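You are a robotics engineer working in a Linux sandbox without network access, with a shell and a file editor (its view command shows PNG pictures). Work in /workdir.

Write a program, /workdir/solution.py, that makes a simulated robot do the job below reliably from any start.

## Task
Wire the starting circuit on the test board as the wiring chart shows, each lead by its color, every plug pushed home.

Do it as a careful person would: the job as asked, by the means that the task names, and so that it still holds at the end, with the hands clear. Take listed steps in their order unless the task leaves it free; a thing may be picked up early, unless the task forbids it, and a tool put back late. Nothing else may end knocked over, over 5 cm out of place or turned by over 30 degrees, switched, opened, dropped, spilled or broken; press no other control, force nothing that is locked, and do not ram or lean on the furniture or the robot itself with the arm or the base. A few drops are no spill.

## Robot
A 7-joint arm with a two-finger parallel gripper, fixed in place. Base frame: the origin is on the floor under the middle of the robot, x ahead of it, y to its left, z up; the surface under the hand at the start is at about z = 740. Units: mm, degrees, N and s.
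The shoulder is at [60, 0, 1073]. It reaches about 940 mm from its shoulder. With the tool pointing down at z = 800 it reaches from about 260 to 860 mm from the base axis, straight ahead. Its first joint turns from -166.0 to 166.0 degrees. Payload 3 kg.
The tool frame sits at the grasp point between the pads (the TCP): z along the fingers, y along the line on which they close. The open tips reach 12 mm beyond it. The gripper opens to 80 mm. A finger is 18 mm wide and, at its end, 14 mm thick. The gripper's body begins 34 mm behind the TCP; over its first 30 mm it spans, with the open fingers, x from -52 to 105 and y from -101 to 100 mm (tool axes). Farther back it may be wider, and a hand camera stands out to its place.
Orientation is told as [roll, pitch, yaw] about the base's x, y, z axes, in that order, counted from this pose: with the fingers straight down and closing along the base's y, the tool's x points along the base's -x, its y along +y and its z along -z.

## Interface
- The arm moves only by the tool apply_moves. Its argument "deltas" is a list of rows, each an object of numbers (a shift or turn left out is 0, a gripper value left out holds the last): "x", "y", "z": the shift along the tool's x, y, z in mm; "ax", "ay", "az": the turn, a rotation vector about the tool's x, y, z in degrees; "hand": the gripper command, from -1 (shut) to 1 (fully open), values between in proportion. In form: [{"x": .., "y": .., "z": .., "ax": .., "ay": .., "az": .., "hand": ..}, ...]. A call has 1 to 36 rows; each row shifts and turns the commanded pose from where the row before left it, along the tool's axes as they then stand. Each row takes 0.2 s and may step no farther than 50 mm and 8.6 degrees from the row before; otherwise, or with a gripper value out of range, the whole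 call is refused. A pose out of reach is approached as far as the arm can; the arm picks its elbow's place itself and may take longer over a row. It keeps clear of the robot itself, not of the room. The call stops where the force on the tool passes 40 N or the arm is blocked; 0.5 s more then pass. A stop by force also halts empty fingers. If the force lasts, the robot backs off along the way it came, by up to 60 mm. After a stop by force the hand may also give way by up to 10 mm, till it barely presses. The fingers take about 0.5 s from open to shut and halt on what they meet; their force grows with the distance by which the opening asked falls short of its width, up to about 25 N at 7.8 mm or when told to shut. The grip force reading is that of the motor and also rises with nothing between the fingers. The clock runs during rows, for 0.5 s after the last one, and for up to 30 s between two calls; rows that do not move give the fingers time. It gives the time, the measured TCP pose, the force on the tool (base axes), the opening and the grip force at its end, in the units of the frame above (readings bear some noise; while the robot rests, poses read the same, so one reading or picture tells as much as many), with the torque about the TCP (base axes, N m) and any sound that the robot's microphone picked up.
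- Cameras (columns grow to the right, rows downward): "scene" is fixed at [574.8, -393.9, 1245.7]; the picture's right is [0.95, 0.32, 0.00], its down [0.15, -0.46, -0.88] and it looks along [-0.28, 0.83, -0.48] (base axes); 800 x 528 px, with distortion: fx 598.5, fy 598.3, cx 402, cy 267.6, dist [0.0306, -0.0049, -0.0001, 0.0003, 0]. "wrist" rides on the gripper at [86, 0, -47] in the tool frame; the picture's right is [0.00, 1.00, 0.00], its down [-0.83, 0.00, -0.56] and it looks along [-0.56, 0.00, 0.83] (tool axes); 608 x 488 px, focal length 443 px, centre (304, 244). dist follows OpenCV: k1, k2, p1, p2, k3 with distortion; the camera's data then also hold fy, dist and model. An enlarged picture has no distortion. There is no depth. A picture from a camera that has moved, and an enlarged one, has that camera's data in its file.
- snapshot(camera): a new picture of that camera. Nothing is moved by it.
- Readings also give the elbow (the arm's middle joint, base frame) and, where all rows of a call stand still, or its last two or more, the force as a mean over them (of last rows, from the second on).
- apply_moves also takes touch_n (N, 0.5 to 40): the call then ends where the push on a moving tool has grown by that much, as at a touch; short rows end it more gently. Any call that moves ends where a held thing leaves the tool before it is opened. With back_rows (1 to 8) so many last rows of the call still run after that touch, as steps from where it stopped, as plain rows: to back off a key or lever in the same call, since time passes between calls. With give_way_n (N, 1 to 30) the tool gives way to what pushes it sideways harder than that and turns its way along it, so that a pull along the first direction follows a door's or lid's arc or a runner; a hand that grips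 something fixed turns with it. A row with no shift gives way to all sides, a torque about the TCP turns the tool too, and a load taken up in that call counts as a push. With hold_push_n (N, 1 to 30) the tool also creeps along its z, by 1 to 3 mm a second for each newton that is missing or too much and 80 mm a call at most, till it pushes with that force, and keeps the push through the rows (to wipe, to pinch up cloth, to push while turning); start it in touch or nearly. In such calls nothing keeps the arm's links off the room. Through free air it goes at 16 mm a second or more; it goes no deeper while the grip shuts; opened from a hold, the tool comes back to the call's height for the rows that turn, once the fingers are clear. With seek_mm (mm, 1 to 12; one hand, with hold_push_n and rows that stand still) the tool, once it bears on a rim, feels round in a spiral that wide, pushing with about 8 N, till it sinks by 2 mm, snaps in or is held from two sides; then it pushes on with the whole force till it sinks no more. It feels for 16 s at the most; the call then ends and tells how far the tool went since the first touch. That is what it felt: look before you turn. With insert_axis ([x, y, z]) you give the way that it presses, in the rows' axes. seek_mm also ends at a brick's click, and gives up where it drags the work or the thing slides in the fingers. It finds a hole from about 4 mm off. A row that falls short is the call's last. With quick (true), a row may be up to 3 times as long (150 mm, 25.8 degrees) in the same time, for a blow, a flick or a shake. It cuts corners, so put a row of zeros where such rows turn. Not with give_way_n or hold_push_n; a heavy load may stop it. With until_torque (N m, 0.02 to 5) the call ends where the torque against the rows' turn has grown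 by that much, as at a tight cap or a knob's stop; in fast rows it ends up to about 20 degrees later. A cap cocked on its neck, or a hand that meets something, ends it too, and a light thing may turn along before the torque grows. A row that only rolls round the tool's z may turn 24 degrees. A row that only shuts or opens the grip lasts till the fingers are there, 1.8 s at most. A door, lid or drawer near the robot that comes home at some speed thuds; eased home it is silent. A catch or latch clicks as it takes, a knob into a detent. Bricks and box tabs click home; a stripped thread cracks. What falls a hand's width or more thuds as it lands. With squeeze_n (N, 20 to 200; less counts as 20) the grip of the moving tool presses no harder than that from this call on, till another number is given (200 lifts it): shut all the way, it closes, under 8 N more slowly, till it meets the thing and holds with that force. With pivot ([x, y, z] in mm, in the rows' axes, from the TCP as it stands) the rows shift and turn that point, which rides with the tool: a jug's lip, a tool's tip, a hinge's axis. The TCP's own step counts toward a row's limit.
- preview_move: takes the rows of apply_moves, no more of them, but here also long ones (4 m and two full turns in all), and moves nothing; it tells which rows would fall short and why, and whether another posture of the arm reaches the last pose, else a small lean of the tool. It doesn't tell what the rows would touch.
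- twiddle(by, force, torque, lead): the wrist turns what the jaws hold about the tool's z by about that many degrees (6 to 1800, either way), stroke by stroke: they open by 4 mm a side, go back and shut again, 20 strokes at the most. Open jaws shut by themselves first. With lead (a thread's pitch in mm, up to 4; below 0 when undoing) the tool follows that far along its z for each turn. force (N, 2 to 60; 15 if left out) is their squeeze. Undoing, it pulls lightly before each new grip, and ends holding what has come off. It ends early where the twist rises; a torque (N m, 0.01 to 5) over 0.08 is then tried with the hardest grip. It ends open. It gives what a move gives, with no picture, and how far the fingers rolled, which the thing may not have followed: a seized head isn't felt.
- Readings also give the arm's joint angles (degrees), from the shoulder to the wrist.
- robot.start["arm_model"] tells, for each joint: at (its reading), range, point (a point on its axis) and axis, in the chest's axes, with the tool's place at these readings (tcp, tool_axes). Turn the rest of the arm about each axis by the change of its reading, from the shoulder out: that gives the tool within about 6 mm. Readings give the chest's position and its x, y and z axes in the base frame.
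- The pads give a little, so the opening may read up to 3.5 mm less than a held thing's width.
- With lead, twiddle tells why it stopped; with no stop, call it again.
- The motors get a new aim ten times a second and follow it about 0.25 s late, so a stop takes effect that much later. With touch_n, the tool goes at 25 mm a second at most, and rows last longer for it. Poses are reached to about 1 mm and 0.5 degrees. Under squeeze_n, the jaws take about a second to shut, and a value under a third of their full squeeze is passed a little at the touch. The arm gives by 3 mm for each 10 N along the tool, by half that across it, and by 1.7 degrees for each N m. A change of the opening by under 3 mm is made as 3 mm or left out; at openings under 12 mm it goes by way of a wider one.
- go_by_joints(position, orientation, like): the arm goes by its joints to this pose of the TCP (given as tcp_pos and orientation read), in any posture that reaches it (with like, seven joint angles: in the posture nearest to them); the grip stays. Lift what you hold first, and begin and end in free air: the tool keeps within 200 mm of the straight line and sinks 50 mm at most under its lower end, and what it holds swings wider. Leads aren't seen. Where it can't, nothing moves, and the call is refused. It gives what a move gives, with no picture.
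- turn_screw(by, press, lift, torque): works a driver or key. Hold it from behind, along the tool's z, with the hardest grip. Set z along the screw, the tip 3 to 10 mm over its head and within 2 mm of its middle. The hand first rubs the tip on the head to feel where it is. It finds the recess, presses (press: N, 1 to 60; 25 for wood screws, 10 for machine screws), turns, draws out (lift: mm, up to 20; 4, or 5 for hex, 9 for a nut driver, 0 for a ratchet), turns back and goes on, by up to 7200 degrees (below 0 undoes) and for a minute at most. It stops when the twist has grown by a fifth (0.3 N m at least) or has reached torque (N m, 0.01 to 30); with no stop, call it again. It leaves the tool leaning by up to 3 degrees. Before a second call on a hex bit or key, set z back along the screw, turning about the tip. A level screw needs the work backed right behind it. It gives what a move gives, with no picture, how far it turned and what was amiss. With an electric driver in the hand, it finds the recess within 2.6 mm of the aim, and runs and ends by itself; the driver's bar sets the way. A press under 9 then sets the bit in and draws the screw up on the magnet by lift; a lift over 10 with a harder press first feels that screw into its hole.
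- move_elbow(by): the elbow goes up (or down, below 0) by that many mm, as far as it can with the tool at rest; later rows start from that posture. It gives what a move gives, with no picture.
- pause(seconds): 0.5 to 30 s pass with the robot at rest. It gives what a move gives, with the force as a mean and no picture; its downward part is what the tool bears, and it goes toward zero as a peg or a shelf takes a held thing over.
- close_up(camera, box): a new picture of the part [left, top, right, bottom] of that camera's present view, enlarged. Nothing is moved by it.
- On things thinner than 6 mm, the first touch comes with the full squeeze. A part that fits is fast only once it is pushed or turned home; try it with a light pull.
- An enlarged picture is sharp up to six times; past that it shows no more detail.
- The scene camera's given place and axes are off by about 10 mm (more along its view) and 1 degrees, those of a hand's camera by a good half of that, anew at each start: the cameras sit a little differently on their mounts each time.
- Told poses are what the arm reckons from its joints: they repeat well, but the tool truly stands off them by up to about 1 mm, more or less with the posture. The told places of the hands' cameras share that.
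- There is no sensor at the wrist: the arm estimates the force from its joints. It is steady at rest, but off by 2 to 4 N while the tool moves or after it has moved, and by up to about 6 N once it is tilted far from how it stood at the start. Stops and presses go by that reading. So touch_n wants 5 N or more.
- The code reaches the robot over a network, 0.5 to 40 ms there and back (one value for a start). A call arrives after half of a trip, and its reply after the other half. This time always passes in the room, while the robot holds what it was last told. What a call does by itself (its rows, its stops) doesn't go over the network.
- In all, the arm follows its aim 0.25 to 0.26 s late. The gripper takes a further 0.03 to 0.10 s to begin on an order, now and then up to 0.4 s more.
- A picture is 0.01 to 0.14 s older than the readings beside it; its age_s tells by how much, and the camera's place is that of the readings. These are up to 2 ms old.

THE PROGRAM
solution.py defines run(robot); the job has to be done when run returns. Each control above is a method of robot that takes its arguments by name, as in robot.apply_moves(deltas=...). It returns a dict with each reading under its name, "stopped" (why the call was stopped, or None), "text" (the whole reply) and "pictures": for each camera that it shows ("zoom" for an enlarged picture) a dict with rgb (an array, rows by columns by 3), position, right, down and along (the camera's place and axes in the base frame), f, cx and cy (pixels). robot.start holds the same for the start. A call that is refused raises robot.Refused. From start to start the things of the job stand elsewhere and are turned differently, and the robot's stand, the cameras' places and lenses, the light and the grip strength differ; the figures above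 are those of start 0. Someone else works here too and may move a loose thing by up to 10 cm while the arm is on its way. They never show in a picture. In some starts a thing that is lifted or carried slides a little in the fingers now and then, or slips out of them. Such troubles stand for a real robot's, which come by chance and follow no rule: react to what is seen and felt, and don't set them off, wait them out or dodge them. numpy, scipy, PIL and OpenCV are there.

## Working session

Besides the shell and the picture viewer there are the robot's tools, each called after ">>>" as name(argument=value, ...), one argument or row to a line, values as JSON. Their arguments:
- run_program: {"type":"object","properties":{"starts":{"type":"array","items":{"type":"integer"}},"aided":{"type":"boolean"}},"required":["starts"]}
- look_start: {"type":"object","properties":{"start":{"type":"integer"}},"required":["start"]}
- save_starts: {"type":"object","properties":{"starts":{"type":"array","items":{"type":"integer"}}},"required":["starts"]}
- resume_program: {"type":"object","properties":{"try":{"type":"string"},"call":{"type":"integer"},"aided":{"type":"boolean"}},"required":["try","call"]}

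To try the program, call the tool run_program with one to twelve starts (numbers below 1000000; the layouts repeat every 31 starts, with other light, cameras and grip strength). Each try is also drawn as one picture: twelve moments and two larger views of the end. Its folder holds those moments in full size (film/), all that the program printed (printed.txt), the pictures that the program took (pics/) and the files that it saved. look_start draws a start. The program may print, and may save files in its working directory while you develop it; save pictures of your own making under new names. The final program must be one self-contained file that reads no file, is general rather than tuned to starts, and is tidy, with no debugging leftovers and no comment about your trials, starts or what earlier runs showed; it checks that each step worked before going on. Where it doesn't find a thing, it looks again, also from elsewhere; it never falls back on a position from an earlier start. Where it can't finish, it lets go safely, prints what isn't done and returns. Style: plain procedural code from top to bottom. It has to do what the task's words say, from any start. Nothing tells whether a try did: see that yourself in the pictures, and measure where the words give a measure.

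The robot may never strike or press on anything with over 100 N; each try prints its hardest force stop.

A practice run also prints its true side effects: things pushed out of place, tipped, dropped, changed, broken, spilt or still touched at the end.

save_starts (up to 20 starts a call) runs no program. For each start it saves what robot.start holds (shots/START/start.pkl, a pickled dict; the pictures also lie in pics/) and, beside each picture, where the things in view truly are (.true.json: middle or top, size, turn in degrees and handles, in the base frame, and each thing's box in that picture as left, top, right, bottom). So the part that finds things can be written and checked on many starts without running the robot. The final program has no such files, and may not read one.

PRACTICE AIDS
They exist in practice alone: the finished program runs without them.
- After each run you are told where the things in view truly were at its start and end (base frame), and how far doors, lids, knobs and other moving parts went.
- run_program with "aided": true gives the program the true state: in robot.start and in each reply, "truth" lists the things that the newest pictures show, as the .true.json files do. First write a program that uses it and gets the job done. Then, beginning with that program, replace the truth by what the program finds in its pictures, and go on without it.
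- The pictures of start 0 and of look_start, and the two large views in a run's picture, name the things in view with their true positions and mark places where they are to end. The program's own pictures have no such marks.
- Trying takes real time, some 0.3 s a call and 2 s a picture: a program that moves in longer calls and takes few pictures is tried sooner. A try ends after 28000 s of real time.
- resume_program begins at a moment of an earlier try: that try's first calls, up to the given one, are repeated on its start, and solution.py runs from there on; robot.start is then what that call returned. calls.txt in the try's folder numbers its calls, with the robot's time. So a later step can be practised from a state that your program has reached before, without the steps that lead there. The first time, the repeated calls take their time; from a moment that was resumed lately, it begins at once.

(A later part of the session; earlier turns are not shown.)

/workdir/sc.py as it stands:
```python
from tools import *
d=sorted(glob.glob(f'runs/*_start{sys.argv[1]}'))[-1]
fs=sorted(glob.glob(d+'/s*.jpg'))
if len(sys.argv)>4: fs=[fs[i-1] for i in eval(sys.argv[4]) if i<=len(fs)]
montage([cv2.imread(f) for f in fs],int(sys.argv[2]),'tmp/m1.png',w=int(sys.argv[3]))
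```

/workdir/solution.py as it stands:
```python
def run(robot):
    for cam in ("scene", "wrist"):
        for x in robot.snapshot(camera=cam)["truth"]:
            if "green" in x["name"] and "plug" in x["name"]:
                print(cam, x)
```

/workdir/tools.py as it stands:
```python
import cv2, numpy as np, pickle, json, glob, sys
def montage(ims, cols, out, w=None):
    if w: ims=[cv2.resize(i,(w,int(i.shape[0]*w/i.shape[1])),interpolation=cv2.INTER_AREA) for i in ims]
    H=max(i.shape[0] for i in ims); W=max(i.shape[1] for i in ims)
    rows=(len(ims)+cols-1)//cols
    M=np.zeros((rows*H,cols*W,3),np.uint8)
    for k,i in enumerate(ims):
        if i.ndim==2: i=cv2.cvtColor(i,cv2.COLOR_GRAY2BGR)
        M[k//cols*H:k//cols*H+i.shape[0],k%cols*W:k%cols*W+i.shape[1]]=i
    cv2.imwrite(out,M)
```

View /workdir/tmp/m1.png

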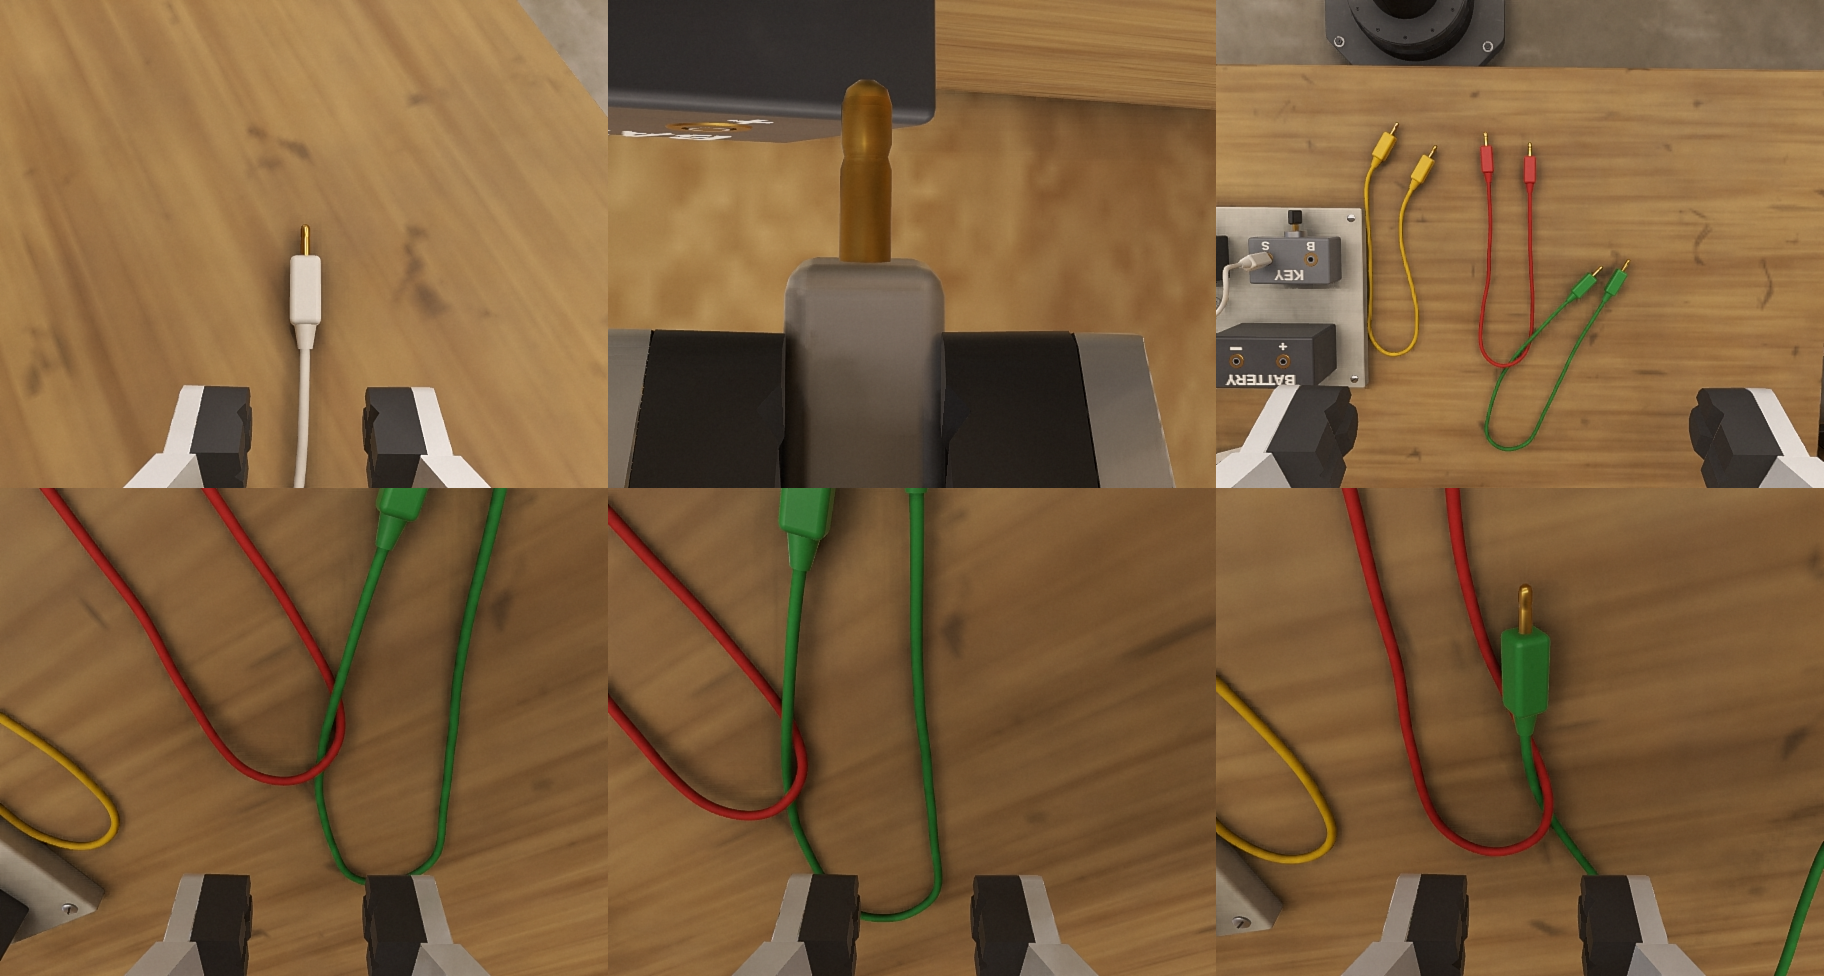

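```bash
cd /workdir && sed -n 320,372p runs/021_start10/log.txt | grep -v -e pic -e plug | cut -c1-130; sed -n '282,320p' runs/021_start10/calls.txt | tr '\n' ';'; sed -i 's#d=sorted(glob.glob(f.runs/\*_start{sys.argv\[1\]}.))\[-1\]#d=[d for d in sorted(glob.glob(f"runs/*_start{sys.argv[1]}")) if glob.glob(d+"/s*.jpg")][-1]#' sc.py; python sc.py 10 3 600 "[4,5,6,7,8,9]"; echo 'def run(robot): pass' > solution.py
```

```text
== wire green ['BLADE OUT'] [0] t 357.9
   mv t=359.0 n=1 [330.1, -42.2, 365.0] sw 27 tilt 30 F [2.7, -1.6, -1.8] w 80.1 [40, 3, -16, 108, -9, 98, -19]  
   mv t=359.8 n=0 [330.1, -42.3, 365.0] sw 27 tilt 30 F [2.7, -1.7, -1.6] w 80.1 [40, 3, -16, 108, -9, 98, -19]  
   mv t=363.3 n=15 [228.9, 38.2, 219.9] sw 108 tilt 49 F [1.7, -2.0, -0.4] w 26.4 [57, 7, -10, 133, -60, 58, -50]  
   mv t=364.6 n=4 [229.9, 39.8, 101.0] sw 108 tilt 49 F [1.2, -3.1, -0.6] w 26.4 [57, 23, -12, 130, -67, 50, -36]  
   mv t=366.6 n=2 [233.9, -15.5, 81.0] sw 110 tilt 49 F [1.4, -2.5, -0.6] w 26.4 [57, 20, -12, 139, -73, 47, -30]  
   close 0.73 [281.07, -13.23, 6.81] 5.67 rise -7.19
   mv t=368.7 n=2 [276.1, -13.9, 40.1] sw 116 tilt 42 F [2.1, -1.4, -1.4] w 26.4 [51, 26, -15, 136, -79, 35, -29]  
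   mv t=369.8 n=3 [276.6, -13.3, 22.2] sw 116 tilt 42 F [1.9, -3.5, -0.5] w 26.4 [51, 29, -15, 135, -81, 34, -27]  
   mv t=370.5 n=1 [276.4, -13.2, 18.5] sw 116 tilt 41 F [1.7, -1.6, -0.4] w 26.4 [50, 30, -15, 134, -80, 33, -27]  
   mv t=371.2 n=1 [276.3, -13.3, 18.2] sw 116 tilt 42 F [2.2, -1.4, 1.5] w 26.2 [51, 30, -15, 135, -82, 34, -26]  
   mv t=371.9 n=1 [276.1, -13.5, 18.2] sw 116 tilt 42 F [4.0, -1.3, 1.4] w 26.4 [51, 30, -15, 134, -81, 34, -27]  
   mv t=372.8 n=1 [275.8, -13.9, 18.2] sw 116 tilt 42 F [2.5, -0.5, 0.9] w 11.2 [51, 30, -15, 135, -81, 34, -26]  
plan BLADE OUT 100.0 12.89
   mv t=379.7 n=32 [20.0, -35.0, 311.5] sw 181 tilt -0 F [1.3, 0.4, 0.1] w 11.2 [66, -16, -6, 139, -2, 57, -174]  
   mv t=382.4 n=11 [19.8, -35.4, 102.4] sw 182 tilt -41 F [2.4, -1.5, -2.5] w 11.2 [65, 28, -6, 116, 5, 78, -180]  
hold 0.76 [17.51, 0.3, -9.5]
   scene 5 hover BLADE OUT
   mv t=384.6 n=3 [19.1, -37.2, 77.1] sw 182 tilt -41 F [0.7, 0.1, -1.3] w 11.2 [64, 31, -6, 115, 5, 75, -180]  
   mv t=385.3 n=1 [19.4, -36.4, 78.3] sw 181 tilt -41 F [1.4, -0.4, -2.0] w 11.2 [64, 31, -6, 115, 5, 76, -180]  
   mv t=386.0 n=1 [20.3, -36.8, 77.2] sw 181 tilt -41 F [2.0, 0.4, -1.6] w 11.2 [64, 30, -6, 116, 5, 75, -180]  
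   mv t=387.3 n=4 [20.1, -36.6, 75.0] sw 181 tilt -41 F [1.1, -3.6, 11.2] w 11.2 [64, 31, -6, 115, 5, 75, -180]  
probe [-1.04, -0.32, 13.96] asked 4   [1.1, -3.6, 11.2]
   mv t=388.2 n=2 [20.1, -36.6, 75.1] sw 181 tilt -41 F [3.7, -0.8, -1.3] w 11.2 [65, 31, -7, 116, 6, 75, -180]  
   mv t=388.9 n=1 [19.9, -36.6, 77.6] sw 181 tilt -41 F [2.8, -1.1, -2.3] w 11.2 [65, 30, -7, 116, 6, 75, -180]  
   mv t=389.6 n=1 [20.3, -39.2, 77.2] sw 182 tilt -41 F [2.2, -1.1, -1.5] w 11.2 [66, 30, -7, 116, 5, 75, -180]  
   mv t=390.9 n=4 [20.1, -39.3, 72.0] sw 182 tilt -41 F [1.4, -2.9, 0.5] w 11.2 [65, 31, -7, 116, 6, 75, -180]  
   mv t=392.0 n=3 [20.2, -39.0, 70.2] sw 182 tilt -41 F [0.3, -2.7, 5.6] w 11.2 [65, 31, -7, 116, 6, 74, -180]  
   mv t=393.1 n=3 [20.1, -39.0, 67.9] sw 182 tilt -41 F [-0.8, -4.1, 16.1] w 11.2 [65, 32, -7, 115, 6, 75, -180]  
probe [-3.47, 0.2, 6.86] asked 13     [-0.8, -4.1, 16.1]
   mv t=394.0 n=2 [20.1, -39.3, 67.9] sw 182 tilt -41 F [1.5, 0.7, -2.7] w 11.2 [65, 32, -6, 116, 5, 74, -180]  
   mv t=395.2 n=1 [21.1, -39.2, 67.9] sw 182 tilt -41 F [3.0, -2.1, -1.9] w 18.3 [65, 32, -6, 116, 5, 74, -180]  
   mv t=395.9 n=1 [18.8, -35.5, 70.5] sw 181 tilt -41 F [2.4, -2.2, -2.0] w 18.3 [65, 32, -6, 115, 6, 75, -181]  
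   mv t=396.6 n=1 [19.8, -35.3, 71.3] sw 182 tilt -41 F [2.1, -1.2, -2.3] w 18.3 [65, 32, -6, 115, 5, 75, -180]  
   mv t=397.3 n=1 [18.9, -35.7, 71.3] sw 181 tilt -41 F [2.7, -2.1, -3.2] w 18.3 [65, 31, -6, 115, 6, 74, -180]  
   mv t=398.2 n=1 [18.9, -35.6, 71.3] sw 181 tilt -41 F [3.1, -2.3, -3.1] w 11.4 [65, 31, -6, 115, 6, 74, -180]  
   mv t=398.9 n=1 [19.0, -35.6, 71.2] sw 181 tilt -41 F [2.5, -3.0, -0.2] w 11.4 [65, 32, -6, 115, 6, 74, -180]  
   mv t=400.0 n=3 [18.9, -35.4, 68.7] sw 181 tilt -41 F [1.4, -4.2, 11.6] w 11.4 [64, 32, -6, 115, 6, 75, -180]  
   mv t=401.1 n=3 [19.1, -35.4, 64.3] sw 181 tilt -41 F [2.0, -2.9, 14.0] w 11.2 [64, 33, -6, 115, 6, 74, -180] snap 
probe [0.24, 0.17, 0.27] asked 18    snap [2.0, -2.9, 14.0]
   mv t=402.0 n=2 [19.1, -35.6, 64.3] sw 181 tilt -41 F [3.3, -0.6, 2.5] w 11.2 [64, 32, -6, 115, 6, 74, -180]  
   mv t=403.3 n=1 [19.1, -35.6, 64.3] sw 181 tilt -41 F [1.3, -0.9, -1.0] w 23.3 [64, 32, -6, 115, 6, 74, -180]  
   mv t=405.0 n=6 [11.9, 2.6, 109.7] sw 181 tilt -41 F [2.0, -0.8, -2.1] w 23.3 [63, 32, -5, 106, 5, 82, -180]  
   mv t=406.5 n=5 [12.3, 2.3, 219.0] sw 181 tilt -20 F [1.5, -2.1, -1.9] w 23.3 [63, 9, -4, 122, 2, 69, -177]  
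   mv t=407.2 n=1 [12.1, 2.9, 220.4] sw 181 tilt -20 F [0.3, -2.2, -1.5] w 23.3 [63, 9, -4, 122, 2, 70, -177]  
   mv t=413.9 n=31 [-330.3, -43.2, 365.1] sw -42 tilt 30 F [2.0, -1.8, -2.7] w 80.1 [83, 30, 4, 71, 18, 102, 42]  
   mv t=414.6 n=1 [-329.8, -42.2, 364.9] sw -42 tilt 30 F [2.2, -2.0, -2.6] w 80.1 [83, 30, 4, 70, 18, 102, 42]  
282 367.6 s pause;283 367.6 s snapshot;284 368.7 s apply_moves;285 369.8 s apply_moves;286 370.5 s apply_moves;287 371.2 s apply_moves;288 371.9 s apply_moves;289 372.8 s apply_moves;290 379.7 s apply_moves;291 382.4 s apply_moves;292 383.4 s pause;293 383.4 s close_up;294 383.5 s close_up;295 384.6 s apply_moves;296 385.3 s apply_moves;297 386.0 s apply_moves;298 387.3 s apply_moves;299 388.2 s apply_moves;300 388.9 s apply_moves;301 389.6 s apply_moves;302 390.9 s apply_moves;303 392.0 s apply_moves;304 393.1 s apply_moves;305 394.0 s apply_moves;306 395.2 s apply_moves;307 395.9 s apply_moves;308 396.6 s apply_moves;309 397.3 s apply_moves;310 398.2 s apply_moves;311 398.9 s apply_moves;312 400.0 s apply_moves;313 401.1 s apply_moves;314 402.0 s apply_moves;315 403.3 s apply_moves;316 405.0 s apply_moves;317 406.5 s apply_moves;318 407.2 s apply_moves;319 413.9 s apply_moves;320 414.6 s apply_moves;
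```

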